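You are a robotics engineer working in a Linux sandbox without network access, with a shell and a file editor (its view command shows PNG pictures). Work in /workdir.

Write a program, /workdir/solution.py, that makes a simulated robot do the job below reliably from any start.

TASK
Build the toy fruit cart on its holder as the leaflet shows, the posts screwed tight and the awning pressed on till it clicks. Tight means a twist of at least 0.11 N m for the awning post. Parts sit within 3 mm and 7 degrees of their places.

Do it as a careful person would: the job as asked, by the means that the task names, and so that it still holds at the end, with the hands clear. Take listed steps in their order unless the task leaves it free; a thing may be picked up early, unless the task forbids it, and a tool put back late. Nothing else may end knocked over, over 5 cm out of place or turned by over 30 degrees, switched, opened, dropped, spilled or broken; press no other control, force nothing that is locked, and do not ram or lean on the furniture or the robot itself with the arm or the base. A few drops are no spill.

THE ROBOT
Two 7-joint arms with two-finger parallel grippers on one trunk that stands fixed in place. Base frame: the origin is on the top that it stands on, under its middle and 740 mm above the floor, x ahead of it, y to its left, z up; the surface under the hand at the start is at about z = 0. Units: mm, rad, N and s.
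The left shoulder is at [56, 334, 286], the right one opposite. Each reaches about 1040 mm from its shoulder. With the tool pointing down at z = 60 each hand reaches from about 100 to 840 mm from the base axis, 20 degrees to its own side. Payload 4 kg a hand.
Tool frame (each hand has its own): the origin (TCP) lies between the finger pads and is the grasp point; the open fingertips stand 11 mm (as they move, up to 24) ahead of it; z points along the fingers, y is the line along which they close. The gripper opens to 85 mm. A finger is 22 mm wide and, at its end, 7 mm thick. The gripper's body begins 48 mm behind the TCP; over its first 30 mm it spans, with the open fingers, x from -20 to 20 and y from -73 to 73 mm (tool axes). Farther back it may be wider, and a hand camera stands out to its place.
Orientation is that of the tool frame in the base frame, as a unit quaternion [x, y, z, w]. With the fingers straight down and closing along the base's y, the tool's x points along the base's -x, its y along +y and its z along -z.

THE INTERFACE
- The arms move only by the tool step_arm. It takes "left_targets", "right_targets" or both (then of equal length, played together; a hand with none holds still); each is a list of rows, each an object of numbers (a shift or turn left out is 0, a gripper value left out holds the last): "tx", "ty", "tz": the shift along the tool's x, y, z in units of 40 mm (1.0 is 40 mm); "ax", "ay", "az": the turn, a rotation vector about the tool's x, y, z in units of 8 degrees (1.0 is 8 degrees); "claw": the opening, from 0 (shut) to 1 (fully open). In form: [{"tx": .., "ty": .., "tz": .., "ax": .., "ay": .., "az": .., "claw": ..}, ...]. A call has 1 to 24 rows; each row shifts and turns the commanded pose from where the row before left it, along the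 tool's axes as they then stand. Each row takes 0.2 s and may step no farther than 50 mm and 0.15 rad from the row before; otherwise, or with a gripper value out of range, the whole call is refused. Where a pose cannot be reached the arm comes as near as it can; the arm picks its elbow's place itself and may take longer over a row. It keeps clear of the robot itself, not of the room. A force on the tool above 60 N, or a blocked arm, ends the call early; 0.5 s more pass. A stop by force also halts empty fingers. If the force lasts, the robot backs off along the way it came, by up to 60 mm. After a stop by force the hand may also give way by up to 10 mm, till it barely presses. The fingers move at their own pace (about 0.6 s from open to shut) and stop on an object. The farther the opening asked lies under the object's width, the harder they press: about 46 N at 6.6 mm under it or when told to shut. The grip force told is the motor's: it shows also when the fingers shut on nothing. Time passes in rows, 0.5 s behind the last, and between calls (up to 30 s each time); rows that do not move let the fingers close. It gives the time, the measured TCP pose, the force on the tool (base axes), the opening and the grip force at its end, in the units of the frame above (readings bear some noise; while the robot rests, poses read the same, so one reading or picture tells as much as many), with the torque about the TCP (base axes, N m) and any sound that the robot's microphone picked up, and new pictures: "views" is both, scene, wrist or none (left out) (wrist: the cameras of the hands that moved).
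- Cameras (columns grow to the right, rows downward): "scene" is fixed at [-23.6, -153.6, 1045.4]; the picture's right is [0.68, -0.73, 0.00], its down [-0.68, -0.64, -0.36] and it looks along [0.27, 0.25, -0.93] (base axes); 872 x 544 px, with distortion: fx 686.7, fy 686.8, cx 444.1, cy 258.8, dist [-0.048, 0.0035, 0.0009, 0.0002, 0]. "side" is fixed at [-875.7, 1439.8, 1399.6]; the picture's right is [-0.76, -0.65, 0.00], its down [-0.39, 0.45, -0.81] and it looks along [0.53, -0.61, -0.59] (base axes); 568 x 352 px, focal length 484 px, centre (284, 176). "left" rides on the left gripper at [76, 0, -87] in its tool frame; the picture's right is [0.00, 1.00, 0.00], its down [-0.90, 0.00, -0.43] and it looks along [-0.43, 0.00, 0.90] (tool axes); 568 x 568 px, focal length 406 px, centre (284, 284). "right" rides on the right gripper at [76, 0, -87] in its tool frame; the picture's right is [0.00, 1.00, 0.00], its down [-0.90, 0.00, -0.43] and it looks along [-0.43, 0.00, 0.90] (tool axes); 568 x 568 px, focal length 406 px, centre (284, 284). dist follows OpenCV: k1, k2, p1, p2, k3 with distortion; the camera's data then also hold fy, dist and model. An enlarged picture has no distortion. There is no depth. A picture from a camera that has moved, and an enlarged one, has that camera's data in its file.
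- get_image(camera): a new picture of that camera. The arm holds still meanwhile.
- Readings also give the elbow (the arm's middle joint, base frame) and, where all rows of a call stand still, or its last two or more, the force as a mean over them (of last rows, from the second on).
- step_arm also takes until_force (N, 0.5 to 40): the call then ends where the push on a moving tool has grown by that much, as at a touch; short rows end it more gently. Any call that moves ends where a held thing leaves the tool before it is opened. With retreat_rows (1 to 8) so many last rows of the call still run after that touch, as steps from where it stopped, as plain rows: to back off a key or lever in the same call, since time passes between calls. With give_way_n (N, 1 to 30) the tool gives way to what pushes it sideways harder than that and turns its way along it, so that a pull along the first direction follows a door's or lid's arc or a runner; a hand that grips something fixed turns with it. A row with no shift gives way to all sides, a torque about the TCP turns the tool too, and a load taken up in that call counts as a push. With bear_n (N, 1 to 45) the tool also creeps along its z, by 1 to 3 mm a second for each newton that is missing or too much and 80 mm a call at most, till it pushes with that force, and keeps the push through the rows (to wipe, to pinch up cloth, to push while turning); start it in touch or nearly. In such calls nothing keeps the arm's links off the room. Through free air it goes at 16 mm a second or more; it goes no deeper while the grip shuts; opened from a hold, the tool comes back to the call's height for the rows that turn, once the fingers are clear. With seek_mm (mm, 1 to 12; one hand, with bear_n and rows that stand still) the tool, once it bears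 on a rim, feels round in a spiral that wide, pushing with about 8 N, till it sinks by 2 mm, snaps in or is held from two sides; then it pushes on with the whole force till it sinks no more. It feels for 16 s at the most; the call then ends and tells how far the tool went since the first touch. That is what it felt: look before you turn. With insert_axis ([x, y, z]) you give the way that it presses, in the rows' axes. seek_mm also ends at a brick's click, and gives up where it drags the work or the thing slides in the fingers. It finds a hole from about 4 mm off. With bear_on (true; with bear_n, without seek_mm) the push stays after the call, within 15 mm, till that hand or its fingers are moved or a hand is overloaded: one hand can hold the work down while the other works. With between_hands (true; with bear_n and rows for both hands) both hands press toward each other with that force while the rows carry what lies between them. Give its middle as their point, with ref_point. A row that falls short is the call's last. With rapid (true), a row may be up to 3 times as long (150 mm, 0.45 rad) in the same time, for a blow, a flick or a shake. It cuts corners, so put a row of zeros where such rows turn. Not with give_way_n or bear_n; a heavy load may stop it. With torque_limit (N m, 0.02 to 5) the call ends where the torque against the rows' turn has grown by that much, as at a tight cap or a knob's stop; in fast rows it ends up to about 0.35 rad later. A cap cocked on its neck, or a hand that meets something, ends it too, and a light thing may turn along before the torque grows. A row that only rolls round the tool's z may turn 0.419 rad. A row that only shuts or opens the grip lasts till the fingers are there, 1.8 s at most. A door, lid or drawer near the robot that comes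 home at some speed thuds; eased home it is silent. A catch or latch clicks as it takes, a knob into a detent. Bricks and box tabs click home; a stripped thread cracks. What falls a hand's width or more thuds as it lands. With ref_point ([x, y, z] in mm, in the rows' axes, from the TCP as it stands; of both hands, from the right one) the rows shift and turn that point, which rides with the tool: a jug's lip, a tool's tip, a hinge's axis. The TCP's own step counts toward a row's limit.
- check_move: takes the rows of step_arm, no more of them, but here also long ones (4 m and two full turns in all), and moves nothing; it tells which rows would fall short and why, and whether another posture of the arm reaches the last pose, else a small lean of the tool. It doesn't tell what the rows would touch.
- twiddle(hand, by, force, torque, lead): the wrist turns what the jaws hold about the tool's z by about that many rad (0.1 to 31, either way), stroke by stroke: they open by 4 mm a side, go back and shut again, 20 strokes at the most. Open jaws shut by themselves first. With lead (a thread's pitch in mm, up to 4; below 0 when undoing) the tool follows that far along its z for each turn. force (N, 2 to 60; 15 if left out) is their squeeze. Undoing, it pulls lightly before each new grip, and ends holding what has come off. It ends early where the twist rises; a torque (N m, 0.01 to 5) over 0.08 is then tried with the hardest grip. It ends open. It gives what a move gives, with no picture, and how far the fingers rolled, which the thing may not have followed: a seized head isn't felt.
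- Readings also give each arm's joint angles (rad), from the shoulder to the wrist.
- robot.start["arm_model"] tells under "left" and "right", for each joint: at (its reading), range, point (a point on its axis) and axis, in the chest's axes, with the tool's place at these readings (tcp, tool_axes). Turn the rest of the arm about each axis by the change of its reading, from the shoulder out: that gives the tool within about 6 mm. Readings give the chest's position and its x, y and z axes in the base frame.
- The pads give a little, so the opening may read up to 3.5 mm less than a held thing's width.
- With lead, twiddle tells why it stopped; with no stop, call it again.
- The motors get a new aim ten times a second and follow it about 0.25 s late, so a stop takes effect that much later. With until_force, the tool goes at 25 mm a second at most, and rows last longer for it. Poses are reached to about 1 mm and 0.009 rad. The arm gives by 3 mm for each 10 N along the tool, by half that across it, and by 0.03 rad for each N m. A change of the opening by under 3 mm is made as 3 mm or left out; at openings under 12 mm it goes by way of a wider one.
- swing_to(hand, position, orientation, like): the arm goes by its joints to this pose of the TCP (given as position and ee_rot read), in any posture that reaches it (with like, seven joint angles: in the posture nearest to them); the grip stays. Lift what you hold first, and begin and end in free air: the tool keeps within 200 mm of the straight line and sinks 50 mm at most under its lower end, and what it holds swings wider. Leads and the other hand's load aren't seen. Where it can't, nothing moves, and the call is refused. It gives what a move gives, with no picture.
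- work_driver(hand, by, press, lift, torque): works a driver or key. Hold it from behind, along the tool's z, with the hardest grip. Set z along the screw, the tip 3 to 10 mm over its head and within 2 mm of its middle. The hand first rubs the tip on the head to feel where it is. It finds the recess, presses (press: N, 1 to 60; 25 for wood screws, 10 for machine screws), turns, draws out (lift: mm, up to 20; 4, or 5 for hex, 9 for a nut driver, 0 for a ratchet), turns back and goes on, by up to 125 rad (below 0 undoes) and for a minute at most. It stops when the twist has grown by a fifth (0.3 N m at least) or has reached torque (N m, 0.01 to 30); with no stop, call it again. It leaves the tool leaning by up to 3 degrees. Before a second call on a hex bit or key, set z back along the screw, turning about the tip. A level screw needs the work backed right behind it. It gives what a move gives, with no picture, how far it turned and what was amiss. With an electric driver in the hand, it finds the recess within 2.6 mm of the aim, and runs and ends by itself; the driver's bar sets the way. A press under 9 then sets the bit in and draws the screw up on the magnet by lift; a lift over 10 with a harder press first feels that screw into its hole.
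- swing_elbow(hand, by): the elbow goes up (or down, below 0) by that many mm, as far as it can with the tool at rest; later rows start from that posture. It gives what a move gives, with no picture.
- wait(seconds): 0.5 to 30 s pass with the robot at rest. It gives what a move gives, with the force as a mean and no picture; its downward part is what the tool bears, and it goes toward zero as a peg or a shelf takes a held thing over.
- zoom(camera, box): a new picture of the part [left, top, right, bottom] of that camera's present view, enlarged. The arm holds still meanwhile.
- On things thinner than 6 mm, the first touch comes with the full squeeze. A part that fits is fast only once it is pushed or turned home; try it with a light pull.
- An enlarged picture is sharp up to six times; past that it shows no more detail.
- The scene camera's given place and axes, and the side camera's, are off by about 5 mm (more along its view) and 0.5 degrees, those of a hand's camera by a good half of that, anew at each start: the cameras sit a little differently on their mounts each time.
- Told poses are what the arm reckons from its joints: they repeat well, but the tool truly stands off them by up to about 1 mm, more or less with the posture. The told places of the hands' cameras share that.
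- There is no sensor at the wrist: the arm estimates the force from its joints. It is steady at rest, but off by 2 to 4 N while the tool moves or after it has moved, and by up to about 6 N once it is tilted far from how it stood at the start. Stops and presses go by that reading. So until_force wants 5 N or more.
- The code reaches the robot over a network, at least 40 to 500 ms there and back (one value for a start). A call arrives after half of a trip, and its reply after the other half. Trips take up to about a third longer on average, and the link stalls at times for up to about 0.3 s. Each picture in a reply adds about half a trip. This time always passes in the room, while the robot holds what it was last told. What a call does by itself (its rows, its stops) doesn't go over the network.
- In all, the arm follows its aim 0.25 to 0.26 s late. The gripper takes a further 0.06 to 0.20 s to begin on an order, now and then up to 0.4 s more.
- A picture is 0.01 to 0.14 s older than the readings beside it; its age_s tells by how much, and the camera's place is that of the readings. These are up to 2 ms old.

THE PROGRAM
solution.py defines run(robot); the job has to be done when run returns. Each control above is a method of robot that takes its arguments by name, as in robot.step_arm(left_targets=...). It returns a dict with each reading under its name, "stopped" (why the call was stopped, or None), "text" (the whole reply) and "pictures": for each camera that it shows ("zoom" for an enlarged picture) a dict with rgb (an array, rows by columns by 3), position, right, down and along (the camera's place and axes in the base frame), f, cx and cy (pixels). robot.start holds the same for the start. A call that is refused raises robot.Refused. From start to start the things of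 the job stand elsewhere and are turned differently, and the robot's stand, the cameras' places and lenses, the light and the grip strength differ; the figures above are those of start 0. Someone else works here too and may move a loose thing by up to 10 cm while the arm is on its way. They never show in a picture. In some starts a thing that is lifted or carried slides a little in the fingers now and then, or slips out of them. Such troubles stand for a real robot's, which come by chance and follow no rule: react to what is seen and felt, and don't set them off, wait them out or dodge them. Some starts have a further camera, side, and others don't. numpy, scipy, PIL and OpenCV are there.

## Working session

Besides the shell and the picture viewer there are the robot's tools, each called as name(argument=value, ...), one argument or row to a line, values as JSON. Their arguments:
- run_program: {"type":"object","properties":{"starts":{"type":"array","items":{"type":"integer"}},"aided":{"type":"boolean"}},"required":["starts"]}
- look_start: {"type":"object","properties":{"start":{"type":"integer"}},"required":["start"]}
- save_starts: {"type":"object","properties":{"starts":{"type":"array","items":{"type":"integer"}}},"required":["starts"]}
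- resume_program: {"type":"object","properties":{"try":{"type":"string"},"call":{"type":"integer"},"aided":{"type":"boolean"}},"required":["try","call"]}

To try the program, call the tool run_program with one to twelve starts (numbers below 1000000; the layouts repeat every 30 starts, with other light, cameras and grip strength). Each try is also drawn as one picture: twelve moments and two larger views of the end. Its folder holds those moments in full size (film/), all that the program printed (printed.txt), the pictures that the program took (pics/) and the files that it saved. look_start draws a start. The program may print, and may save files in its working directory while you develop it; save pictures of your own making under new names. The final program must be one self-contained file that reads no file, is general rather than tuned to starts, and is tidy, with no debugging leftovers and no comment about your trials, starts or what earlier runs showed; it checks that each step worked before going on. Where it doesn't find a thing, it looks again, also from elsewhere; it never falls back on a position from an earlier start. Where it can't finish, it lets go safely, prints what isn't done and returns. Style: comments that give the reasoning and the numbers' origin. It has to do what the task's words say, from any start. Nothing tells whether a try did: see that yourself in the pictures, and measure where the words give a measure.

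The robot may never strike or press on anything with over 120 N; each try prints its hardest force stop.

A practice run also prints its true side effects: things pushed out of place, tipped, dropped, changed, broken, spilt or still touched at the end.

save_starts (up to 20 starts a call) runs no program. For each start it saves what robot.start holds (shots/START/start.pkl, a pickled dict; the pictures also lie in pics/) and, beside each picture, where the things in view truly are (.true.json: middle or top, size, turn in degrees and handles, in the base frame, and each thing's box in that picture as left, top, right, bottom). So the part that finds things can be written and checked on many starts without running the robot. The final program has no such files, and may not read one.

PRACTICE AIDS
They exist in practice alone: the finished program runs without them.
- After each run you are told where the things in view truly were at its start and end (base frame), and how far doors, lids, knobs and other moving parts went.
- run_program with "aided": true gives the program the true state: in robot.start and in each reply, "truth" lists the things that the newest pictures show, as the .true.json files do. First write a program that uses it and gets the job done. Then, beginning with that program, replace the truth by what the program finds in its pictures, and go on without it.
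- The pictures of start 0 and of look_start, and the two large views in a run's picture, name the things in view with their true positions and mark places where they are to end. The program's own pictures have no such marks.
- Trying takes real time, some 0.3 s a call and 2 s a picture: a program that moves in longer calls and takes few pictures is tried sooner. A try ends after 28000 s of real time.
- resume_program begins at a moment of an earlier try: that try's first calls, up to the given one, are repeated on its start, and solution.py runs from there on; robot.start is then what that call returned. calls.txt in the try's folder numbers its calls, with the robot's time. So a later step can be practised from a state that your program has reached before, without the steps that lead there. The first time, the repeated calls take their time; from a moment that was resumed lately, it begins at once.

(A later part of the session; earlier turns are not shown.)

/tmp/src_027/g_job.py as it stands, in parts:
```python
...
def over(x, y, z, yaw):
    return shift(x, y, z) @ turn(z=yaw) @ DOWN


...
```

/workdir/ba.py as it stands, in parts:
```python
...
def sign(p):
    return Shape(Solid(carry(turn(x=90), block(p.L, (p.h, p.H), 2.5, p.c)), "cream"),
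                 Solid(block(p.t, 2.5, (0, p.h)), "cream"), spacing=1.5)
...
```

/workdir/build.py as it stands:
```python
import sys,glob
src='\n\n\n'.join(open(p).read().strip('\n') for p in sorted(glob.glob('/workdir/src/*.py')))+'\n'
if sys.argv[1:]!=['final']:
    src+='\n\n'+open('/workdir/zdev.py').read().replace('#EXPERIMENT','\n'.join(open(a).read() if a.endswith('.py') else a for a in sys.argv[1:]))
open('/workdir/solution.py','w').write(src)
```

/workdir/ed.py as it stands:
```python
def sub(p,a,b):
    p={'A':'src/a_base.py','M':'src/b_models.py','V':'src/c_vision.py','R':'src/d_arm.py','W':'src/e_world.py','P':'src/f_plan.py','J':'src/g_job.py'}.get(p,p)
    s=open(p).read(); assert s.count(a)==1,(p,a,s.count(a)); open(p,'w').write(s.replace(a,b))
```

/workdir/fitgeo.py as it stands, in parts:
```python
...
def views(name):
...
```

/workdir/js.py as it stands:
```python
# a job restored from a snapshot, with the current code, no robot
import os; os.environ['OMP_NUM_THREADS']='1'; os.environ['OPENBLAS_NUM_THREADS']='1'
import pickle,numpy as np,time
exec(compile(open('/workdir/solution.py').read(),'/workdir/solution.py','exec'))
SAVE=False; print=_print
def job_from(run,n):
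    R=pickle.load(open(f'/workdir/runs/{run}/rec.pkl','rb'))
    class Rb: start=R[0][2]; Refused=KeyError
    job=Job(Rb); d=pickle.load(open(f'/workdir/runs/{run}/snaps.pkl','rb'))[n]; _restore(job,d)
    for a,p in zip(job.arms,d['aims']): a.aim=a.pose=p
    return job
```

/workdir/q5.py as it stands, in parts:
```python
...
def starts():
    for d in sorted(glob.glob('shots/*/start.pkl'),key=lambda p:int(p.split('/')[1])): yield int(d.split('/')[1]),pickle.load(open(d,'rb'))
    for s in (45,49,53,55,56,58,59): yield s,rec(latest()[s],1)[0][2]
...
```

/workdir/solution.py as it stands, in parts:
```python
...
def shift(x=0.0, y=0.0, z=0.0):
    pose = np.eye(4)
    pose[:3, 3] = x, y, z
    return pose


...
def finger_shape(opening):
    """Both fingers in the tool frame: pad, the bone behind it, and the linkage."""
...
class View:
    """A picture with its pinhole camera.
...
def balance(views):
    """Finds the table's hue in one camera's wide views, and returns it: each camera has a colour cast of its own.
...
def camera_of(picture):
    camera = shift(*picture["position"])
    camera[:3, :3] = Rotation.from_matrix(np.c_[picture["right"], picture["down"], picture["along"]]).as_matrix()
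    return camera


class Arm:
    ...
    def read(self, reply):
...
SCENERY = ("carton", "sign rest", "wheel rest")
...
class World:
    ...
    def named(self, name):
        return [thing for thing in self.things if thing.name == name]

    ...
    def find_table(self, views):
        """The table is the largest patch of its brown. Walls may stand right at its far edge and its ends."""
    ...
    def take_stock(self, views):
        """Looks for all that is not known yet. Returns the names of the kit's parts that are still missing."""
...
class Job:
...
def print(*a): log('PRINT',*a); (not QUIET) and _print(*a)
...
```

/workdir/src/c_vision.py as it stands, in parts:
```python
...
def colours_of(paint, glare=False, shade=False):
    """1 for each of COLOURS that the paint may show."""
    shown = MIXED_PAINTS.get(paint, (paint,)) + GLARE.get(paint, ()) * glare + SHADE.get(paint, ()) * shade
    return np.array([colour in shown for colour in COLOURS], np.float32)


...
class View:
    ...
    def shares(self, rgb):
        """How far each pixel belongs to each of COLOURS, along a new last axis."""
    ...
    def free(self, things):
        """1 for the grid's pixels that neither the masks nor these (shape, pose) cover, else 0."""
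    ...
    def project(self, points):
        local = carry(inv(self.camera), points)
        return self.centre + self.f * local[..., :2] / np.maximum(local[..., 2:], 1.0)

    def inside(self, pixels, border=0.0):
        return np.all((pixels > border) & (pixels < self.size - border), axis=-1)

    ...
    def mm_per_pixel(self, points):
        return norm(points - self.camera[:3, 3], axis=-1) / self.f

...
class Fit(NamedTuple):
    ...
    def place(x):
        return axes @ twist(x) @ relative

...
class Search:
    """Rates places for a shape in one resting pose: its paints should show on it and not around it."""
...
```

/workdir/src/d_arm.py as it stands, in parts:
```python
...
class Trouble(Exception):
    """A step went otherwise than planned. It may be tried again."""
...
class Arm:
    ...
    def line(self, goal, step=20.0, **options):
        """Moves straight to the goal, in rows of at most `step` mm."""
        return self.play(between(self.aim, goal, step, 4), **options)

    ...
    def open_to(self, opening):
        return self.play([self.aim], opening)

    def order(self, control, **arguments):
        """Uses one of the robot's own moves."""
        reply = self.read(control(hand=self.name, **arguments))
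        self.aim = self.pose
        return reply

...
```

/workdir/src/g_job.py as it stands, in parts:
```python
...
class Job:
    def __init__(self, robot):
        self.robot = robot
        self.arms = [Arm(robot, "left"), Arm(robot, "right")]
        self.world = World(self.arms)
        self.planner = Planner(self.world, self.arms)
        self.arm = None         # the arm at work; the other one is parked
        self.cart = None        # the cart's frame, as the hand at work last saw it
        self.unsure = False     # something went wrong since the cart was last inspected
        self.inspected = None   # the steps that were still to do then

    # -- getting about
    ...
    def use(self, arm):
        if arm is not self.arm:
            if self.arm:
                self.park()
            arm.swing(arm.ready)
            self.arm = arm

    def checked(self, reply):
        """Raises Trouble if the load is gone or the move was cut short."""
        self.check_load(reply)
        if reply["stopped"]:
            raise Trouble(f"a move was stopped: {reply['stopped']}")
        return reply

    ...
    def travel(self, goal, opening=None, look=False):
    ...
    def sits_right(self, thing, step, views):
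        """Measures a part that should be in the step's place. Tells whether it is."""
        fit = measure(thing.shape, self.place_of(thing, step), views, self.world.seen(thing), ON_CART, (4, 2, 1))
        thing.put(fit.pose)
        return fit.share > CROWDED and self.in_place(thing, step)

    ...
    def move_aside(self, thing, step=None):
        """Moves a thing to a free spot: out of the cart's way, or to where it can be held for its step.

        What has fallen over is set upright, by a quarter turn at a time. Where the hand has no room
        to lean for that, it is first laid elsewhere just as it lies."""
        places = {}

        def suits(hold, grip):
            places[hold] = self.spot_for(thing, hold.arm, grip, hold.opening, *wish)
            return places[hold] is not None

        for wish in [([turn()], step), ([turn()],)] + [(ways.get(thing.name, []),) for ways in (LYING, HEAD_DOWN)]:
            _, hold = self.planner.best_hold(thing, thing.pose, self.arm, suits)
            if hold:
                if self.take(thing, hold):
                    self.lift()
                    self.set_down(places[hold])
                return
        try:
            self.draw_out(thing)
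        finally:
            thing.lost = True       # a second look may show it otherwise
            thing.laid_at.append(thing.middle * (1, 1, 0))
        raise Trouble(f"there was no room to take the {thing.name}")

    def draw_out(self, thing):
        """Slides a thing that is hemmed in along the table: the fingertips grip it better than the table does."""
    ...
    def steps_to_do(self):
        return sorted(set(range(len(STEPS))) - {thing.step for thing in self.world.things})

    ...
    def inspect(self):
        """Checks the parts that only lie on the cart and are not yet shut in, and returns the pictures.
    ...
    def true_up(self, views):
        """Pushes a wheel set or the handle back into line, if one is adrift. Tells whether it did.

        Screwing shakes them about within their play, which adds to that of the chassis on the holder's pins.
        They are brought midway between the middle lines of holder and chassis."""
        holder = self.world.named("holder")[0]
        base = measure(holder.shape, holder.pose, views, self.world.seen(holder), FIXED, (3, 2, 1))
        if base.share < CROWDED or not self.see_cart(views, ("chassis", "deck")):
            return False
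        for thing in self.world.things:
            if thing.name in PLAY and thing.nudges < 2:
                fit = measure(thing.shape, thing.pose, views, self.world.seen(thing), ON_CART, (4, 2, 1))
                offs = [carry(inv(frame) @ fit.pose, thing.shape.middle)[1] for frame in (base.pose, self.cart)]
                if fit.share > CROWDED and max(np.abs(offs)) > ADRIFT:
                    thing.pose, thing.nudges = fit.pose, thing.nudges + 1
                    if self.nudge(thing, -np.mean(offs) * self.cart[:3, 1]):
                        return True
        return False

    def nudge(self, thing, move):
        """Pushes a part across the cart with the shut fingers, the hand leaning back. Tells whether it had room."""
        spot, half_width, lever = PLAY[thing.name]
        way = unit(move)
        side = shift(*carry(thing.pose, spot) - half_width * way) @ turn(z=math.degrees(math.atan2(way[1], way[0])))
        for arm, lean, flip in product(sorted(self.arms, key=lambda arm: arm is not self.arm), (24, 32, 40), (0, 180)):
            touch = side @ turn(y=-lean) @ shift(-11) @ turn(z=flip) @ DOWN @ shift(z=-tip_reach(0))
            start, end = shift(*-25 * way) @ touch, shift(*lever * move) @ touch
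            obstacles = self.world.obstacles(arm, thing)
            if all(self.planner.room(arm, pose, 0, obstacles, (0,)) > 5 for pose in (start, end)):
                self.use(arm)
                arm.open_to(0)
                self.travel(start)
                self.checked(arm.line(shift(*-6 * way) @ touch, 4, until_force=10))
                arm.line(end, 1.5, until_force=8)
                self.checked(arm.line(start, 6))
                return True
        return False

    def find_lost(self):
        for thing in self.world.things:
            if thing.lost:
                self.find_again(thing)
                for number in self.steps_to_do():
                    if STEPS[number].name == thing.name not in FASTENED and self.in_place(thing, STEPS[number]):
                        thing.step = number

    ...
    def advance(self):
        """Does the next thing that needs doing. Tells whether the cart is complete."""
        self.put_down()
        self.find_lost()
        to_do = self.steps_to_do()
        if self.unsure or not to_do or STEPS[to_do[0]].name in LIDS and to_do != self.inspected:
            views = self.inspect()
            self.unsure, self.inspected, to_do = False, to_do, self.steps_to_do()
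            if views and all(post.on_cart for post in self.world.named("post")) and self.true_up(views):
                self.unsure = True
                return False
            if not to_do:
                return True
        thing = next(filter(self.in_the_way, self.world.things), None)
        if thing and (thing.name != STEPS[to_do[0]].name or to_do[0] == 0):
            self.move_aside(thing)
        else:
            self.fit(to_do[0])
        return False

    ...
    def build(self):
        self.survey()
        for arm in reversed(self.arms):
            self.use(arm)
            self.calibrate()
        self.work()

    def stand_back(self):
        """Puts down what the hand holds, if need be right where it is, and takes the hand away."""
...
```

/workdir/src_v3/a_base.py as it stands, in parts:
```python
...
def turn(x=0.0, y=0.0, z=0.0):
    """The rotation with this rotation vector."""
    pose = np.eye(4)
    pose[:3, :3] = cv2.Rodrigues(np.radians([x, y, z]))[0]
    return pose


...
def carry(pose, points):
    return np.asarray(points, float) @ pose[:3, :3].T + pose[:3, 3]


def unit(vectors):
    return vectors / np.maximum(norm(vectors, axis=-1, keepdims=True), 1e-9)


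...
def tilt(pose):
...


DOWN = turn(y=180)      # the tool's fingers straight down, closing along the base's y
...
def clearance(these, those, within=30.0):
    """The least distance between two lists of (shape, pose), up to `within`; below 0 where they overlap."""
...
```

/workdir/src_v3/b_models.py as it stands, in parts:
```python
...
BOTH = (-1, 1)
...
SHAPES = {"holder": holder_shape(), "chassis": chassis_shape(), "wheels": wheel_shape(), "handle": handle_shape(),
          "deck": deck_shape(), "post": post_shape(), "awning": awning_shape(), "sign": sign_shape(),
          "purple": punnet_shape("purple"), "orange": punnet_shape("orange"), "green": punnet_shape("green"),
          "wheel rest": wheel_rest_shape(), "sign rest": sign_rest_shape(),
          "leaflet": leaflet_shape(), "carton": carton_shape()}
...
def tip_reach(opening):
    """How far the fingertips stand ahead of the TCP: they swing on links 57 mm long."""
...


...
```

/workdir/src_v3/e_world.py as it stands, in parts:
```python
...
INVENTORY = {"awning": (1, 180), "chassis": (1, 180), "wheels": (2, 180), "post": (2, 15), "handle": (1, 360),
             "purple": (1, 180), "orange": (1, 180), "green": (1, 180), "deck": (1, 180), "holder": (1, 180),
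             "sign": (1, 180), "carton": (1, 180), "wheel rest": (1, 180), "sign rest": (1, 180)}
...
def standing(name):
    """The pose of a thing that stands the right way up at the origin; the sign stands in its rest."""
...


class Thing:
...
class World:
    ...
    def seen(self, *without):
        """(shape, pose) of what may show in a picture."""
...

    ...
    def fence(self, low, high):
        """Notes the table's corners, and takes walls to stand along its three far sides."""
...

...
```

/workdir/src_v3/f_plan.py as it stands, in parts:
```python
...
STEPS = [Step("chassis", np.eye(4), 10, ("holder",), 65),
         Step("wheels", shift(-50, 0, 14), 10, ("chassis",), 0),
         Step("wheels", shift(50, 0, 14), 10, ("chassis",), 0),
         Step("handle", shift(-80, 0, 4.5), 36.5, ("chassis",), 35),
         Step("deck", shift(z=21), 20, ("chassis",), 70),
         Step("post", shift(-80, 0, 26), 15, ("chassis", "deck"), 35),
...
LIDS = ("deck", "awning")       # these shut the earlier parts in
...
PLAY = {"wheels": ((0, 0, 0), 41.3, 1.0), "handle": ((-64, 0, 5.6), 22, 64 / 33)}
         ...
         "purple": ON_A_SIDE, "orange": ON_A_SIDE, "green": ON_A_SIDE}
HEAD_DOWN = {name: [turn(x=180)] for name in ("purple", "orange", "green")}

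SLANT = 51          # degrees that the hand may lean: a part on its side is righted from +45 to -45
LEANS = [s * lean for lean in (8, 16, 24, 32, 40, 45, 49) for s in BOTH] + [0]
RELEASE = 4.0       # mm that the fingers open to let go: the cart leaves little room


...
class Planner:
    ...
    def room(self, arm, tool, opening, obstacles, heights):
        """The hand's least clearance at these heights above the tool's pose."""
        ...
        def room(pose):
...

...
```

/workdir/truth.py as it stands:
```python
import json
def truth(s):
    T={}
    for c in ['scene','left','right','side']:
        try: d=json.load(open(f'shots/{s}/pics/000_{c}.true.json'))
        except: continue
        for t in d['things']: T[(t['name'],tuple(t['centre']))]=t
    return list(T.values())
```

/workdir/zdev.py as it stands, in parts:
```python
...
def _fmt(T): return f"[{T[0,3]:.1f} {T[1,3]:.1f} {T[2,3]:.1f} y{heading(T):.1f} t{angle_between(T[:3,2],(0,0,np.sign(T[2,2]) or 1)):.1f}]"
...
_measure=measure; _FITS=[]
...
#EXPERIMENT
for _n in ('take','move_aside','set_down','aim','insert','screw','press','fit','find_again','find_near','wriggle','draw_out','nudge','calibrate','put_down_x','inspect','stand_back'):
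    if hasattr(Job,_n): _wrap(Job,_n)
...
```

```bash
cd /workdir && cat > q30.py <<'E'
# offline survey on stored pictures, with optional synthetic casts.  usage: q30.py mode starts...
import os,sys; os.environ['OMP_NUM_THREADS']='1'; os.environ['OPENBLAS_NUM_THREADS']='1'
exec(open('/workdir/solution.py').read()); SAVE=False; print=_print; cv2.setNumThreads(1)
import glob,json,pickle,time
from truth import truth
from multiprocessing import Pool
N={'cart chassis':'chassis','wheel set':'wheels','pull handle':'handle','cart deck':'deck','purple fruit punnet':'purple','orange fruit punnet':'orange','green fruit punnet':'green','fruit sign':'sign','awning post':'post','striped awning':'awning','taped carton':'carton','wheel rest':'wheel rest','sign rest':'sign rest','leaflet':'leaflet'}
M=shift(76,0,-87); M[:3,:3]=Rotation.from_matrix(np.c_[[0,1,0],[-.902,0,-.431],[-.431,0,.902]]).as_matrix()
mode=sys.argv[1]
def load(f,g):
    d=json.load(open(f[:-4]+'.json')); d['rgb']=np.clip(cv2.imread(f)[...,::-1]*g,0,255).astype(np.uint8); return d
def one(a):
    s,d=a; rng=np.random.default_rng(s); st=pickle.load(open(f'shots/{s%30}/start.pkl','rb'))
    class Rb: start=st
    job=Job(Rb); views=[]; gs=[]
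    for cam in('left','right','scene'):
        g=np.ones(3)
        if mode=='cast':
            k=rng.choice([-1,1])*rng.uniform(0.15,0.35); g=np.exp([k,rng.normal()*0.05,-0.6*k])*rng.uniform(0.8,1.15)
        gs.append(g)
        fs=sorted(glob.glob(f'{d}/pics/*_{cam}.png')); fs=fs[1:6] if cam!='scene' else fs[1:2]
        vs=[]
        for f in fs:
            p=load(f,g); c=camera_of(p); vs.append(View(p,c,[(finger_shape(85),c@inv(M))] if cam!='scene' else []))
        balance(vs); views+=vs
    w=job.world; w.find_table(views); miss=w.take_stock(views); out=[]
    T=truth(s%30)
    for t in w.things:
        c=[x['centre'] for x in T if N.get(x['name'])==t.name]
        if c:
            e=min(norm((np.array(x)-t.middle)[:2]) for x in c)
            if e>(15 if t.name in('leaflet','carton') else 7): out.append(f'{t.name}:{e:.0f}')
    gone=[n for n in SCENERY if not w.named(n)]
    return f"{s} {w.low} {w.high} missing{miss} {gone} {' '.join(out)}"+(f" {np.array(gs).round(2).tolist()}" if mode=='cast' and (miss or out) else '')
if __name__=='__main__':
    best={}
    for d in sorted(glob.glob('runs/0[3-6]*_start*')):
        if glob.glob(d+'/pics/027_scene.png'): best[int(d.split('start')[1])]=d
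    S=[int(x) for x in sys.argv[2:]] or list(best)
    with Pool(2) as p:
        for r in p.imap(one,[(s,best[s]) for s in S]): print(r,flush=True)
E
time timeout 550 python3 q30.py plain 367 368 353 366 338 352 351 332
```

```text
367 [ -50. -570.] [730. 650.] missing[] [] 
368 [-110. -620.] [680. 610.] missing[] [] wheels:7 handle:12 orange:12
353 [ -60. -560.] [730. 670.] missing[] [] 
366 [ -60. -650.] [730. 550.] missing[] [] 
338 [-110. -610.] [680. 600.] missing[] [] 
352 [-100. -620.] [690. 600.] missing[] [] handle:14
351 [ -50. -560.] [740. 650.] missing[] [] 
332 [ -60. -550.] [730. 660.] missing[] [] 
real	0m50.381s
user	1m33.142s
sys	0m3.285s
```

```bash
cd /workdir && (timeout 570 python3 q30.py plain > /tmp/plain.txt 2>&1; awk '{ $1=$1 } /missing\[\] \[\] *$/ {n++; next} {print} END {print n" clean"}' /tmp/plain.txt | cut -c1-200)
```

```text
305 [-100. -600.] [680. 600.] missing[] [] orange:7
315 [ -70. -560.] [730. 660.] missing[] [] post:8 orange:8
322 [-100. -600.] [680. 600.] missing[] [] handle:11
326 [ -60. -650.] [740. 570.] missing[] [] post:7 green:8
328 [ -60. -650.] [740. 570.] missing[] [] handle:8 wheel rest:8
330 [ -50. -510.] [730. 710.] missing[] [] green:9 deck:7 wheel rest:8
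334 [ -60. -570.] [740. 650.] missing[] [] purple:8
337 [ -60. -570.] [730. 660.] missing[] [] post:8 purple:8 green:7
340 [-110. -510.] [700. 730.] missing[] [] leaflet:17
345 [ -60. -560.] [740. 660.] missing[] [] orange:7
346 [ -60. -660.] [730. 560.] missing[] [] handle:8 wheel rest:7
347 [ -60. -550.] [730. 660.] missing[] [] chassis:7
28 clean
```

```bash
cd /workdir && (timeout 570 python3 q30.py cast > /tmp/cast.txt 2>&1; awk '{ $1=$1 } /missing\[\] \[\] *$/ {n++; next} {print} END {print n" clean"}' /tmp/cast.txt | cut -c1-220)
```

```text
305 [-100. -600.] [680. 600.] missing[] [] orange:7 [[0.74, 1.05, 1.18], [1.33, 1.05, 1.02], [0.86, 1.01, 1.13]]
315 [ -70. -560.] [730. 660.] missing[] [] post:8 orange:8 [[1.47, 1.01, 0.87], [1.18, 0.86, 0.67], [0.7, 0.81, 1.01]]
319 [ -60. -650.] [730. 560.] missing['sign'] [] [[1.24, 0.93, 0.74], [0.83, 1.14, 1.18], [1.43, 1.03, 0.88]]
322 [-100. -600.] [680. 600.] missing[] [] handle:11 [[0.7, 0.88, 1.03], [0.67, 0.81, 1.03], [1.37, 1.07, 0.87]]
326 [ -60. -650.] [740. 570.] missing[] [] post:7 green:8 [[0.87, 1.04, 1.31], [0.76, 0.94, 1.11], [0.81, 0.97, 1.16]]
328 [ -60. -650.] [740. 570.] missing[] [] handle:9 sign:10 wheel rest:8 sign rest:10 [[0.82, 1.02, 1.19], [1.31, 0.97, 0.8], [1.19, 0.99, 0.79]]
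329 [ -50. -570.] [730. 650.] missing['sign'] ['sign rest'] [[1.4, 1.09, 1.01], [0.88, 1.08, 1.3], [0.76, 0.88, 1.05]]
330 [ -50. -510.] [730. 710.] missing[] [] green:9 deck:7 [[1.25, 0.94, 0.73], [1.19, 0.89, 0.71], [0.69, 0.83, 0.89]]
331 [-120. -610.] [680. 600.] missing[] [] orange:9 [[0.73, 0.91, 1.04], [0.79, 1.03, 1.31], [1.06, 0.88, 0.8]]
334 [ -60. -570.] [740. 650.] missing[] [] purple:8 [[1.15, 0.87, 0.79], [0.81, 0.98, 1.14], [0.87, 1.03, 1.13]]
336 [ -60. -660.] [740. 570.] missing[] [] deck:7 [[0.66, 0.86, 0.93], [1.29, 1.02, 0.89], [1.01, 0.8, 0.72]]
337 [ -60. -570.] [730. 660.] missing[] [] post:8 purple:8 green:7 [[0.91, 1.11, 1.27], [0.84, 1.13, 1.31], [1.01, 0.84, 0.77]]
338 [-110. -610.] [680. 600.] missing['sign'] [] orange:8 [[1.42, 1.03, 0.82], [1.52, 1.11, 0.91], [0.7, 0.96, 1.12]]
340 [-100. -510.] [700. 730.] missing[] [] leaflet:17 [[0.79, 1.02, 1.21], [1.56, 1.05, 0.9], [0.86, 1.03, 1.32]]
345 [ -60. -560.] [740. 660.] missing[] [] orange:7 [[0.69, 0.89, 0.99], [1.09, 0.76, 0.68], [1.4, 1.08, 0.9]]
346 [ -60. -660.] [730. 560.] missing[] [] wheels:7 handle:8 wheel rest:7 [[1.1, 0.8, 0.71], [0.83, 1.03, 1.16], [1.33, 0.92, 0.81]]
347 [ -60. -550.] [730. 660.] missing[] [] chassis:7 [[1.14, 0.78, 0.74], [0.66, 0.89, 1.13], [1.38, 1.08, 0.98]]
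349 [ -60. -660.] [730. 560.] missing[] [] orange:7 [[1.15, 0.87, 0.76], [0.86, 1.15, 1.34], [0.97, 1.15, 1.27]]
23 clean
```

```bash
cd /workdir; pgrep -fa q30 | head -3; diff <(cat src_v3/*.py) <(cat src/*.py) | grep -c '^[<>]'; cat > q31.py <<'E'
import sys; sys.argv=['x','cast']+sys.argv[1:]
src=open('q30.py').read().split("if __name__")[0]; exec(src)
best={}
for d in sorted(glob.glob('runs/0[3-6]*_start*')):
    if glob.glob(d+'/pics/027_scene.png'): best[int(d.split('start')[1])]=d
_lf=World.look_for
def lf(self,name,views,count=1,without=(),near=None):
    if name=='sign':
        others=self.seen(); shape=SHAPES[name]; search=Search(shape,standing(name),views,[v.free(others) for v in views])
        T=[x for x in truth(S%30) if x['name']=='fruit sign'][0]; print('true',T['centre'],T['yaw'])
        for pose,r in search.best(self.on_table,4,np.arange(0,180,15),5):
            k=np.argmax(r/[v.mm_per_pixel(pose[:3,3]) for v in views]); f=_measure(shape,pose,[views[k]],others,(10,10,.1,.02,.02,8),(18,4,2))
            print(_fmt(pose),r,k,f.share,np.sort(r)[-2:].mean()+f.share)
        c=np.array(T['centre'],float)+(0,0,5); tiles=[]
        for v in views:
            p=v.project(c)
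            if v.inside(p,20):
                x,y=p.astype(int); t=v.rgb[y-20:y+20,x-20:x+20]; sh=v.shares(t)
                tiles.append(np.vstack([cv2.resize(t[...,::-1],(160,160),interpolation=0),cv2.resize(np.dstack([sh@colours_of(n) for n in('white','cream','tan')])*255,(160,160),interpolation=0)]))
        TILES.append(np.hstack((tiles+[tiles[0]*0]*8)[:7]))
    return _lf(self,name,views,count,without,near)
World.look_for=lf; TILES=[]
for S in map(int,sys.argv[2:]): print(one((S,best[S])))
cv2.imwrite('v/sign.png',np.vstack(TILES))
E
timeout 300 python3 q31.py 319 329 338
```

```text
48
true [372.0, 165.0, 25.0] -113.0
[-40.5 -283.5 4.0 y-178.5 t0.0] [ 0.    0.    0.    0.    0.    0.    0.   -0.01  0.25  0.    0.  ] 8 0.30357142857142855 0.4273816006524222
319 [ -60. -650.] [730. 560.] missing['sign'] []  [[1.24, 0.93, 0.74], [0.83, 1.14, 1.18], [1.43, 1.03, 0.88]]
true [450.0, 174.0, 25.0] -84.0
[446.2 128.5 4.0 y63.8 t0.0] [-0.32 -0.17 -0.27 -0.36 -0.2  -0.41  0.    0.   -0.01  0.13 -0.15] 9 0.3523809523809524 0.4173981980908485
329 [ -50. -570.] [730. 650.] missing['sign'] ['sign rest']  [[1.4, 1.09, 1.01], [0.88, 1.08, 1.3], [0.76, 0.88, 1.05]]
true [368.0, 159.0, 25.0] -67.0
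[390.0 227.5 4.0 y93.8 t0.0] [-0.68 -0.69 -0.68 -0.7  -0.7   0.    0.    0.    0.    0.11 -0.63] 9 0.6578947368421053 0.7111147034325098
338 [-110. -610.] [680. 600.] missing['sign'] [] orange:8 [[1.42, 1.03, 0.82], [1.52, 1.11, 0.91], [0.7, 0.96, 1.12]][ WARN:0@37.228] global loadsave.cpp:1063 imwrite_ Unsupported depth image for selected encoder is fallbacked to CV_8U.
```

View /workdir/v/sign.png

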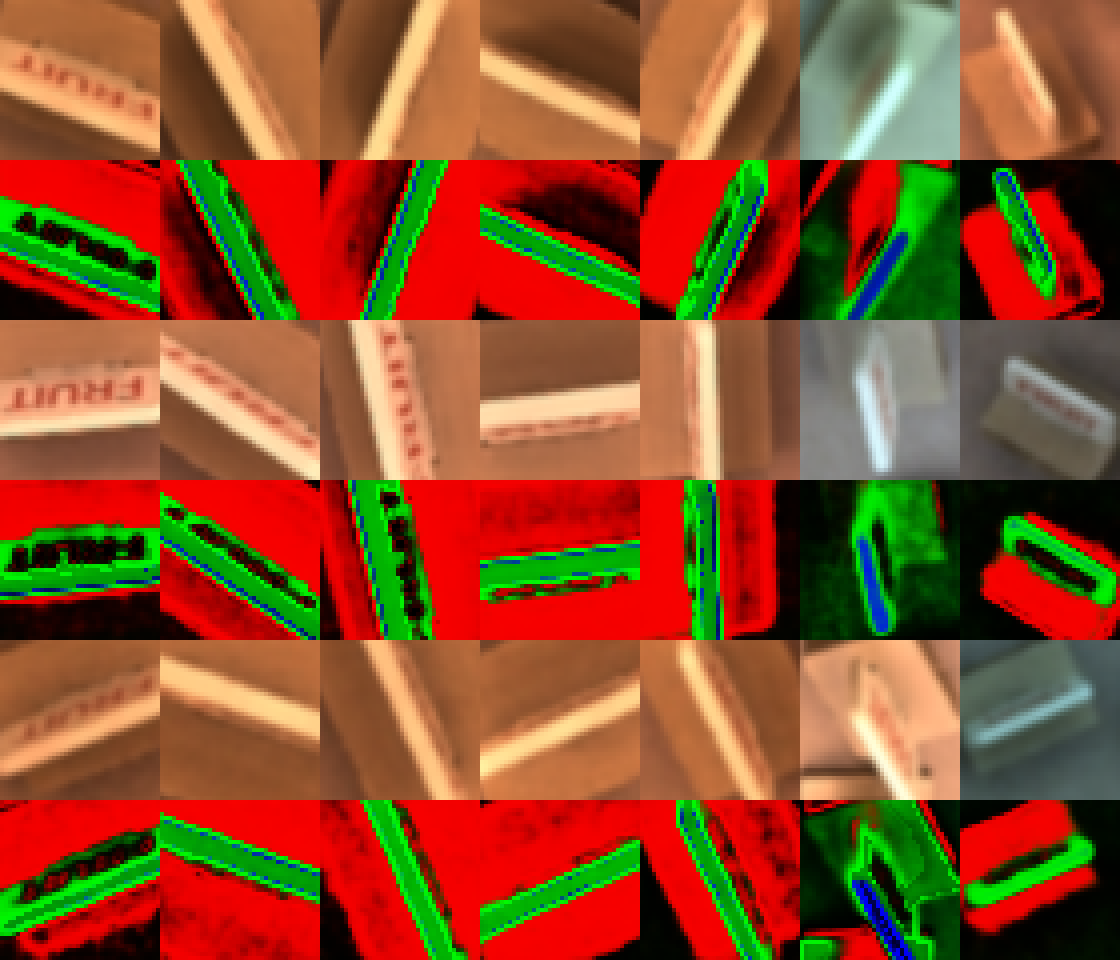

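```bash
cd /workdir && cat > q32.py <<'E'
# margins of look_for for each name: true candidate's rating+share vs best false. usage: q32.py mode names [starts]
import sys; mode_,names_=sys.argv[1:3]; S_=[int(x) for x in sys.argv[3:]]; sys.argv=['x',mode_]
exec(open('q30.py').read().split("def one(")[0])
if os.path.exists('patch.py'): exec(open('patch.py').read())
best={}
for d in sorted(glob.glob('runs/0[3-6]*_start*')):
    if glob.glob(d+'/pics/027_scene.png'): best[int(d.split('start')[1])]=d
def views_of(s):
    d=best[s]; rng=np.random.default_rng(s); views=[]
    for cam in('left','right','scene'):
        g=np.ones(3)
        if mode=='cast':
            k=rng.choice([-1,1])*rng.uniform(0.15,0.35); g=np.exp([k,rng.normal()*0.05,-0.6*k])*rng.uniform(0.8,1.15)
        fs=sorted(glob.glob(f'{d}/pics/*_{cam}.png')); fs=fs[1:6] if cam!='scene' else fs[1:2]; vs=[]
        for f in fs:
            p=load(f,g); c=camera_of(p); vs.append(View(p,c,[(finger_shape(85),c@inv(M))] if cam!='scene' else []))
        balance(vs); views+=vs
    return views
def world_of(s,views):
    class Rb: start=pickle.load(open(f'shots/{s%30}/start.pkl','rb'))
    w=Job(Rb).world; f=f'/tmp/world{s}.pkl'
    if not os.path.exists(f):
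        w.find_table(views); w.take_stock(views); pickle.dump((w.low,w.high,[(t.name,t.pose) for t in w.things]),open(f,'wb')); w.things=[]
    lo,hi,T=pickle.load(open(f,'rb')); w.fence(lo,hi); return w,T
def one(s):
    views=views_of(s); w,T=world_of(s,views); out={}; order=['leaflet']+list(INVENTORY)
    for name in (names_.split(',') if names_!='all' else INVENTORY):
        w.things=[Thing(n,p) for n,p in T if order.index(n)<order.index(name)]
        true=[p for n,p in T if n==name]; shape=SHAPES[name]; others=w.seen(); slack=max(10,shape.radius/6)
        search=Search(shape,standing(name),views,[v.free(others) for v in views]); good=[(0,0)]*len(true); bad=0
        for pose,r in search.best(w.on_table,len(true)+3,np.arange(0,INVENTORY[name][1],15),max(5,shape.radius/9)):
            v=views[np.argmax(r/[v.mm_per_pixel(pose[:3,3]) for v in views])]
            f=_measure(shape,pose,[v],others,(slack,slack,.1,.02,.02,8),(1.8*slack,4,2)); x=(np.sort(r)[-2:].mean(),f.share)
            k=[i for i,p in enumerate(true) if norm((p-f.pose)[:2,3])<20]
            if k: good[k[0]]=max(good[k[0]],x,key=sum)
            else: bad=max(bad,sum(x))
        out[name]=(*min(good or [(0,0)],key=sum),bad)
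    return out
if __name__=='__main__':
    S=S_ or list(best)
    with Pool(2) as p: R=p.map(one,S,1)
    for n in R[0]:
        A=np.array([r[n] for r in R]); t=A[:,0]+A[:,1]
        print(f"{n:11} rating",np.percentile(A[:,0],(0,5,50)),'share',np.percentile(A[:,1],(0,5,50)),'sum',np.percentile(t,(0,5,50)),'false',np.percentile(A[:,2],(50,95,100)),'margin',np.percentile(t-A[:,2],(0,5)),[S[i] for i in np.argsort(t)[:3]])
E
rm -f patch.py; (timeout 2400 python3 q32.py plain all > /tmp/margins.txt 2>&1 &) ; sleep 5; echo started
```

```text
started
```

```bash
cd /workdir && grep -n "no room\|TROUBLE" runs/062_start357/log.txt | head -8 | cut -c1-160; awk '/^#/{n=$1} /^== fit/{print n,$0}' runs/062_start357/log.txt | head -12; awk '/^#/{n=$1} /^== (move_aside|draw_out|find_near)/{print n,$0}' runs/062_start357/log.txt | head -12 | cut -c1-160; grep -h "Trouble" runs/061_start357/printed.txt | head -5
```

```text
187:!! TROUBLE the handle slipped out of the fingers
215:!! TROUBLE there was no room to take the handle
216:PRINT Trouble: there was no room to take the handle
242:!! TROUBLE there was no room to take the handle
243:PRINT Trouble: there was no room to take the handle
268:!! TROUBLE there was no room to take the handle
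274:    raise Trouble(f"there was no room to take the {thing.name}")
275:<run_path>.Trouble: there was no room to take the handle
#34 == fit 0
#50 == fit 0
#66 == fit 1
#81 == fit 2
#100 == fit 3
#105 == fit 3
#121 == fit 3
#129 == fit 3
#137 == fit 3
#34 == move_aside chassis[166.5 407.5 0.0 y103.5 t0.0] chassis
#100 == move_aside handle[105.4 64.2 -0.0 y113.2 t0.0] handle
#101 == find_near handle[105.4 64.2 -0.0 y113.2 t0.0] 
#105 == move_aside handle[56.2 79.4 -0.3 y113.9 t0.5] handle
#112 == find_near handle[74.4 85.6 55.4 y112.1 t11.9] 
#121 == move_aside handle[65.2 116.2 11.9 y139.9 t89.5] handle
#121 == draw_out handle[65.2 116.2 11.9 y139.9 t89.5]
#121 == find_near handle[65.2 116.2 11.9 y139.9 t89.5] 
#129 == move_aside handle[65.7 116.0 12.8 y139.9 t89.8] handle
#129 == draw_out handle[65.7 116.0 12.8 y139.9 t89.8]
#129 == find_near handle[65.7 116.0 12.8 y139.9 t89.8] 
#137 == move_aside handle[65.8 116.0 12.8 y139.9 t89.9] handle
Trouble: the green slipped out of the fingers
Trouble: the sign slipped out of the fingers
Trouble: there was no room to take the sign
Trouble: there was no room to take the sign
Trouble: there was no room to take the sign
```

```bash
cd /workdir && python3 - <<'E'
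import cv2,numpy as np,glob
a=sorted(glob.glob('runs/062_start357/pics/*.png'))[-3:]; b=sorted(glob.glob('runs/061_start357/pics/*.png'))[-4:-1]
print(a,b)
cv2.imwrite('v/edge.png',np.vstack([np.hstack([cv2.resize(cv2.imread(f),(420,420)) for f in r]) for r in (a,b)]))
E
sed -n 1,400p runs/061_start357/calls.txt | tail -5; grep -c . runs/061_start357/calls.txt
```

```text
['runs/062_start357/pics/168_right.png', 'runs/062_start357/pics/170_right.png', 'runs/062_start357/pics/173_right.png'] ['runs/061_start357/pics/427_left.png', 'runs/061_start357/pics/429_left.png', 'runs/061_start357/pics/430_left.png']
376 1343.4 s step_arm
377 1348.0 s step_arm
378 1352.5 s step_arm
379 1366.3 s step_arm
380 1369.4 s swing_to
380
```

View /workdir/v/edge.png

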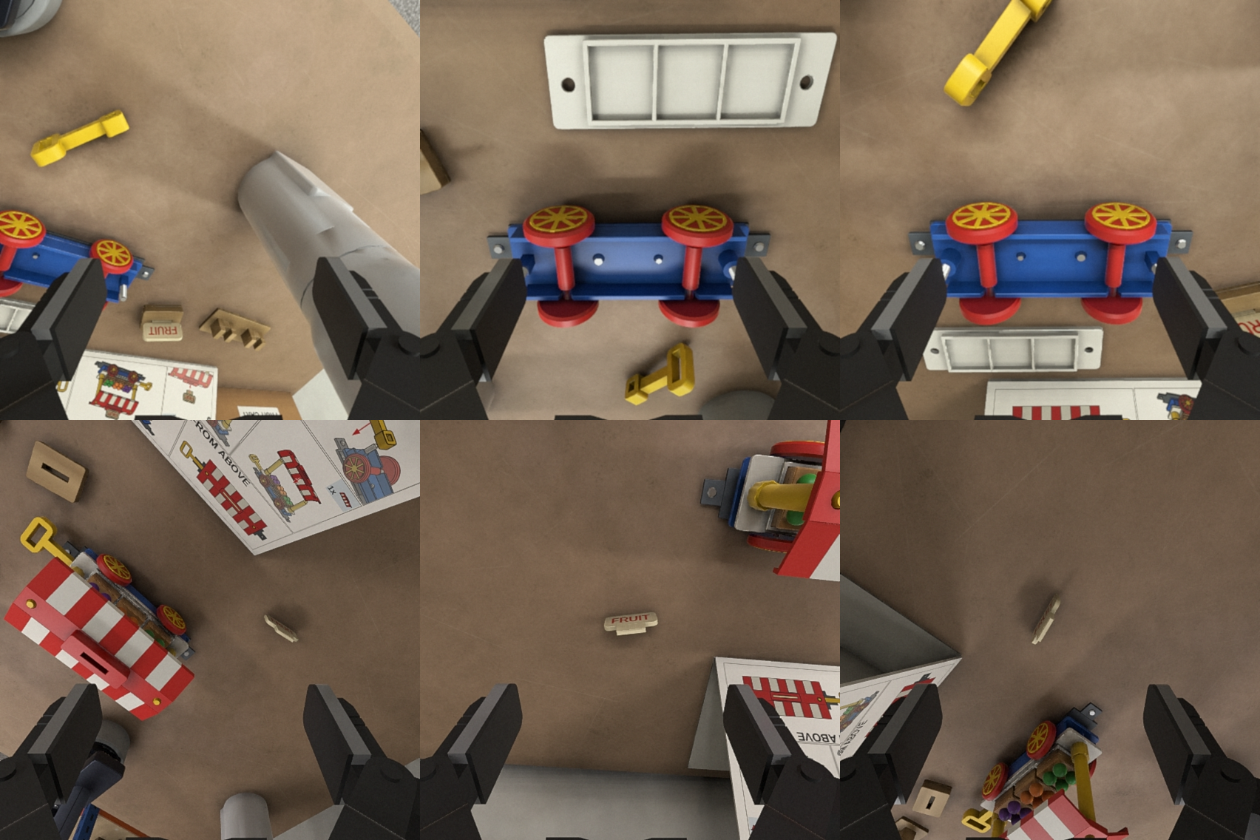

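```bash
cd /workdir && python3 - <<'E'
from ed import sub
sub('P','''HEAD_DOWN = {name: [turn(x=180)] for name in ("purple", "orange", "green")}
''','''HEAD_DOWN = {name: [turn(x=180)] for name in ("purple", "orange", "green")}

# A flat part that stands on an edge is pushed over. These are the faces that it may then come to lie on.
UNDERSIDES = {name: [(0, 0, -1)] for name in ("chassis", "handle", "deck", "awning")}
UNDERSIDES["sign"] = [(0, s, 0) for s in BOTH]
''')
sub('J','''        try:
            self.draw_out(thing)
        finally:
            thing.lost = True       # a second look may show it otherwise
            thing.laid_at.append(thing.middle * (1, 1, 0))
        raise Trouble(f"there was no room to take the {thing.name}")
''','''        try:
            if not self.tip_over(thing):
                self.draw_out(thing)
        finally:
            thing.lost = True       # a second look may show it otherwise
            thing.laid_at.append(thing.middle * (1, 1, 0))
        raise Trouble(f"the {thing.name} could not be taken as it lay")

    def push(self, thing, spot, move):
        """Pushes at a spot on a thing with the shut fingers, the hand leaning back. Tells whether it had room."""
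        way = unit(move)
        side = shift(*spot) @ turn(z=math.degrees(math.atan2(way[1], way[0])))
        arms = sorted(self.arms, key=lambda arm: arm is not self.arm)
        for arm, lean, flip in product(arms, (24, 32, 40, 8), (0, 180)):
            touch = side @ turn(y=-lean) @ shift(-11) @ turn(z=flip) @ DOWN @ shift(z=-tip_reach(0))
            start, end = shift(*-25 * way) @ touch, shift(*move) @ touch
            obstacles = self.world.obstacles(arm, thing)
            if all(self.planner.room(arm, pose, 0, obstacles, (0,)) > 5 for pose in (start, end)):
                self.use(arm)
                arm.open_to(0)
                self.travel(start)
                self.checked(arm.line(shift(*-6 * way) @ touch, 4, until_force=10))
                arm.line(end, 1.5, until_force=8)
                self.checked(arm.line(start, 6))
                return True
        return False

    def tip_over(self, thing):
        """Pushes over a flat part that stands on an edge, if it has room to fall. Tells whether it did.

        Its weight passes its edge when its top has gone some 13 mm."""
        corners, others = carry(thing.pose, thing.shape.corners), self.world.seen(thing) + self.world.walls
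        crest = corners[corners[:, 2] > thing.top - 10]
        middle = np.r_[crest[:, :2].mean(0), thing.top - 7]
        for face in UNDERSIDES.get(thing.name, []) if tilt(thing.pose) > 45 else []:
            normal = thing.pose[:3, :3] @ face
            way = unit(normal * (1, 1, 0))
            if (abs(normal[2]) < 0.7 and clearance([(thing.shape, shift(*25 * way) @ thing.pose)], others) > 0
                    and self.push(thing, middle + way * ((crest - middle) @ way).min(), 25 * way)):
                return True
        return False
''')
s=open('src/g_job.py').read()
a=s.index('    def nudge(self, thing, move):'); b=s.index('    def find_lost(self):')
open('src/g_job.py','w').write(s[:a]+s[b:])
sub('J','''                    if self.nudge(thing, -np.mean(offs) * self.cart[:3, 1]):
                        return True
''','''                    (spot, half_width, lever), move = PLAY[thing.name], -np.mean(offs) * self.cart[:3, 1]
                    if self.push(thing, carry(thing.pose, spot) - half_width * unit(move), lever * move):
                        return True
''')
sub('J','''        self.inspected = None   # the steps that were still to do then
''','')
sub('J','''        if self.unsure or not to_do or STEPS[to_do[0]].name in LIDS and to_do != self.inspected:
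            views = self.inspect()
            self.unsure, self.inspected, to_do = False, to_do, self.steps_to_do()
''','''        if self.unsure or not to_do or STEPS[to_do[0]].name in LIDS:
            views = self.inspect()
            self.unsure, to_do = False, self.steps_to_do()
''')
E
sed -i "s/'draw_out','nudge'/'draw_out','push','tip_over'/" zdev.py
for r in runs/060_*; do awk '/^== inspect/{delete L; n=0} /true_up (wheels|handle)/{L[n++]=$2" "$(NF-3)} END{printf "%s: ", FILENAME; for(i=0;i<n;i++) printf "%s | ", L[i]; print ""}' $r/log.txt; done; cat /tmp/margins.txt
```

```text
runs/060_start341/log.txt: wheels 0.54 | wheels 0.53 | handle 0.95 | 
runs/060_start346/log.txt: wheels 0.59 | handle 0.97 | 
runs/060_start347/log.txt: wheels 0.51 | wheels 0.52 | handle 0.93 | 
runs/060_start348/log.txt: wheels 0.54 | handle 0.93 | 
runs/060_start349/log.txt: wheels 0.54 | wheels 0.55 | handle 0.71 | 
runs/060_start350/log.txt: wheels 0.55 | wheels 0.55 | handle 0.94 | 
runs/060_start351/log.txt: wheels 0.55 | wheels 0.57 | 
runs/060_start352/log.txt: wheels 0.58 | wheels 0.53 | handle 0.94 | 
runs/060_start353/log.txt: wheels 0.55 | wheels 0.57 | 
runs/060_start354/log.txt: wheels 0.58 | wheels 0.53 | handle 0.68 | 
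runs/060_start355/log.txt: wheels 0.54 | wheels 0.55 | handle 0.83 | 
runs/060_start356/log.txt: wheels 0.54 | wheels 0.56 | handle 0.71 | 
```

```bash
cd /workdir && python3 - <<'E'
from ed import sub
sub('J','''        """Does the next thing that needs doing. Tells whether the cart is complete."""''','''        """Does the next thing that needs doing. Tells whether there is no more to do."""''')
sub('J','''            if not to_do:
                return True
''','''            if not to_do:
                # What is shut in cannot be fitted anew, but it is told of if it shows to be out of place.
                for thing in self.world.things if views else ():
                    if thing.name in PLAY and not self.sits_right(thing, STEPS[thing.step], views):
                        thing.step = None
                return True
''')
sub('J','''        job.build()
        print("The cart is built.")
    except (Trouble, robot.Refused) as trouble:
        print(f"Stopped, as {trouble}. Not fitted:", ", ".join(STEPS[number].name for number in job.steps_to_do()))
    job.stand_back()
''','''        job.build()
    except (Trouble, robot.Refused) as trouble:
        print("Stopped:", trouble)
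    job.stand_back()
    undone = [STEPS[number].name for number in job.steps_to_do()]
    print("Not in place: " + ", ".join(undone) if undone else "The cart is built.")
''')
E
python3 build.py; cat > q33.py <<'E'
exec(open('js.py').read())
job=job_from('062_start357',121); th=job.world.named('handle')[0]; print(_fmt(th.pose),th.pose[:3,2],th.top)
class Stop(Exception): pass
def use(arm): print('arm',arm.name); raise Stop
job.use=use
try: print(job.tip_over(th))
except Stop: pass
E
timeout 200 python3 q33.py; cat /tmp/margins.txt
```

```text
[65.2 116.2 11.9 y139.9 t89.5] [0.64 0.77 0.01] 44.83451206373854
arm right
```

resume_program(
  try="062_start357",
  call=121,
)

```text
start 357: the program ran to its end; ended at 1185 s after 238 calls; force stops 0; side effects: none; picture: runs/064_start357/film.png
truly, at the start (base frame, mm): cart chassis middle [172.0, 404.0, 21.0], turned 104.0 degrees; wheel set middle [159.0, 210.0, 25.0], turned 29.0 degrees; wheel set middle [305.0, 410.0, 26.0], turned -96.0 degrees; pull handle middle [116.0, 28.0, 8.0], turned 113.0 degrees; cart deck middle [374.0, 89.0, 5.0], turned -90.0 degrees; purple fruit punnet middle [178.0, -314.0, 15.0], turned 91.0 degrees; orange fruit punnet middle [356.0, -304.0, 15.0], turned 12.0 degrees; green fruit punnet middle [54.0, -203.0, 15.0], turned -13.0 degrees; fruit sign middle [317.0, 302.0, 25.0], turned -74.0 degrees; awning post middle [229.0, -198.0, 55.0], turned -100.0 degrees; awning post middle [323.0, -150.0, 55.0], turned -101.0 degrees; striped awning middle [498.0, -163.0, 18.0], turned 39.0 degrees; leaflet middle [519.0, 270.0, 133.0], turned -90.0 degrees; sign rest middle [317.0, 302.0, 7.0], turned -74.0 degrees; wheel rest middle [309.0, 446.0,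 15.0], turned -96.0 degrees
truly, at the end (base frame, mm): cart chassis middle [245.0, 130.0, 37.0], turned -90.0 degrees; wheel set middle [245.0, 80.0, 30.0], turned 91.0 degrees; wheel set middle [244.0, 180.0, 30.0], turned -89.0 degrees; pull handle middle [243.0, 243.0, 28.0], turned -89.0 degrees; cart deck middle [245.0, 130.0, 42.0], turned 90.0 degrees; purple fruit punnet middle [245.0, 174.0, 57.0], turned -90.0 degrees; orange fruit punnet middle [245.0, 130.0, 57.0], turned 90.0 degrees; green fruit punnet middle [246.0, 85.0, 57.0], turned -90.0 degrees; fruit sign middle [245.0, 129.0, 170.0], turned -90.0 degrees; awning post middle [245.0, 50.0, 97.0], turned -30.0 degrees; awning post middle [245.0, 210.0, 97.0], turned 173.0 degrees; striped awning middle [245.0, 130.0, 145.0], turned 90.0 degrees
```

```bash
cd /workdir; grep -v '^stock' runs/064_start357/log.txt | sed -n 1,16p | cut -c1-170; grep -n 'TROUBLE\|PRINT' runs/064_start357/log.txt | head; awk '/^#/{n=$1} /^== (move_aside|fit|push|tip_over)/{print n,$0}' runs/064_start357/log.txt | head -8 | cut -c1-120; tail -8 runs/064_start357/log.txt | cut -c1-150; cat /tmp/margins.txt; pgrep -fa q32 | head -2; ls runs | tail -4
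```

```text
SNAP (np.float64(0.5260116655682063), ('062_start357', 121))
== fit 3
== move_aside handle[65.2 116.2 11.9 y139.9 t89.5] handle
== tip_over handle[65.2 116.2 11.9 y139.9 t89.5]
== push handle[65.2 116.2 11.9 y139.9 t89.5]  
#1 step_arm right n1  t=355 [184.0 128.8 135.7 y0.1 t0.3] w0.0 F[ 0.8 -0.2  0.3] M[-0.08 -0.01  0.05]  
#2 step_arm right n23  t=360 [148.0 119.1 54.6 y-129.7 t24.3] w0.0 F[-0.7 -1.9 -1.8] M[ 0.15 -0.05 -0.15]  
#3 step_arm right n5 {'until_force': 10} t=362 [136.3 105.6 55.4 y-129.7 t24.1] w0.0 F[-0.1 -1.5 -1.1] M[ 0.3  -0.05 -0.11]  
#4 step_arm right n21 {'until_force': 8} t=367 [115.8 80.7 55.3 y-129.7 t24.1] w0.0 F[ 0.9 -1.3  0.1] M[ 0.17  0.17 -0.19]  
#5 step_arm right n9  t=369 [147.4 118.9 55.8 y-130.2 t23.9] w0.0 F[-0.7 -2.2 -1.5] M[ 0.2  -0.2  -0.08]  
!! TROUBLE the handle could not be taken as it lay
PRINT Trouble: the handle could not be taken as it lay
== find_again handle[65.2 116.2 11.9 y139.9 t89.5]
== find_near handle[65.2 116.2 11.9 y139.9 t89.5] 
#6 step_arm right n21 {'views': 'wrist'} t=374 [138.3 71.1 229.9 y139.0 t0.0] w84.8 F[ 0.4  0.4 -0.7] M[ 0.04  0.09 -0.02]  
#7 step_arm right n19 {'views': 'wrist'} t=379 [137.5 108.7 230.6 y-100.3 t0.3] w84.8 F[ 1.2  0.3 -0.4] M[-0.22  0.16 -0.08]  
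11:!! TROUBLE the handle could not be taken as it lay
12:PRINT Trouble: the handle could not be taken as it lay
336:!! TROUBLE the green slipped out of the fingers
337:PRINT Trouble: the green slipped out of the fingers
 == fit 3
 == move_aside handle[65.2 116.2 11.9 y139.9 t89.5] handle
 == tip_over handle[65.2 116.2 11.9 y139.9 t89.5]
 == push handle[65.2 116.2 11.9 y139.9 t89.5]  
#12 == fit 3
#36 == fit 4
#41 == fit 4
#57 == fit 5
   true_up wheels [245.0 79.2 30.6 y90.6 t0.1] d[ 0.04 -0.46 -0.21 -0.01  0.19  0.75] share 0.57 score 183.77 fit179
   true_up wheels [244.4 179.1 30.9 y91.0 t0.2] d[-0.75 -0.17  0.14 -0.07 -0.2   1.11] share 0.57 score 191.77 fit180
   sits_right wheels [245.0 79.2 30.6 y90.6 t0.1] d[-0.01 -0.02 -0.09  0.02  0.17  0.65] share 0.57 score 183.40 fit181
   sits_right wheels [244.4 179.1 30.9 y90.9 t0.3] d[-0.72 -0.13  0.11 -0.07 -0.11  1.01] share 0.58 score 191.74 fit182
   sits_right handle [244.8 209.3 21.8 y-89.3 t0.8] d[-0.81  0.11  0.02 -0.86  0.02  0.74] share 0.96 score 268.72 fit183
== stand_back
#237 step_arm left n24  t=1181 [320.0 189.3 380.3 y135.2 t0.1] w85.3 F[ 0.4 -2.  -0.4] M[ 0.35  0.1  -0.05]   cpu2
#238 swing_to left n0  t=1184 [488.8 238.9 791.2 y167.9 t59.8] w85.3 F[ 0.7 -1.1 -2.6] M[ 0.05 -0.15 -0.01]  
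22321 timeout 2400 python3 q32.py plain all
062_start357
062_start367
062_start368
064_start357
```

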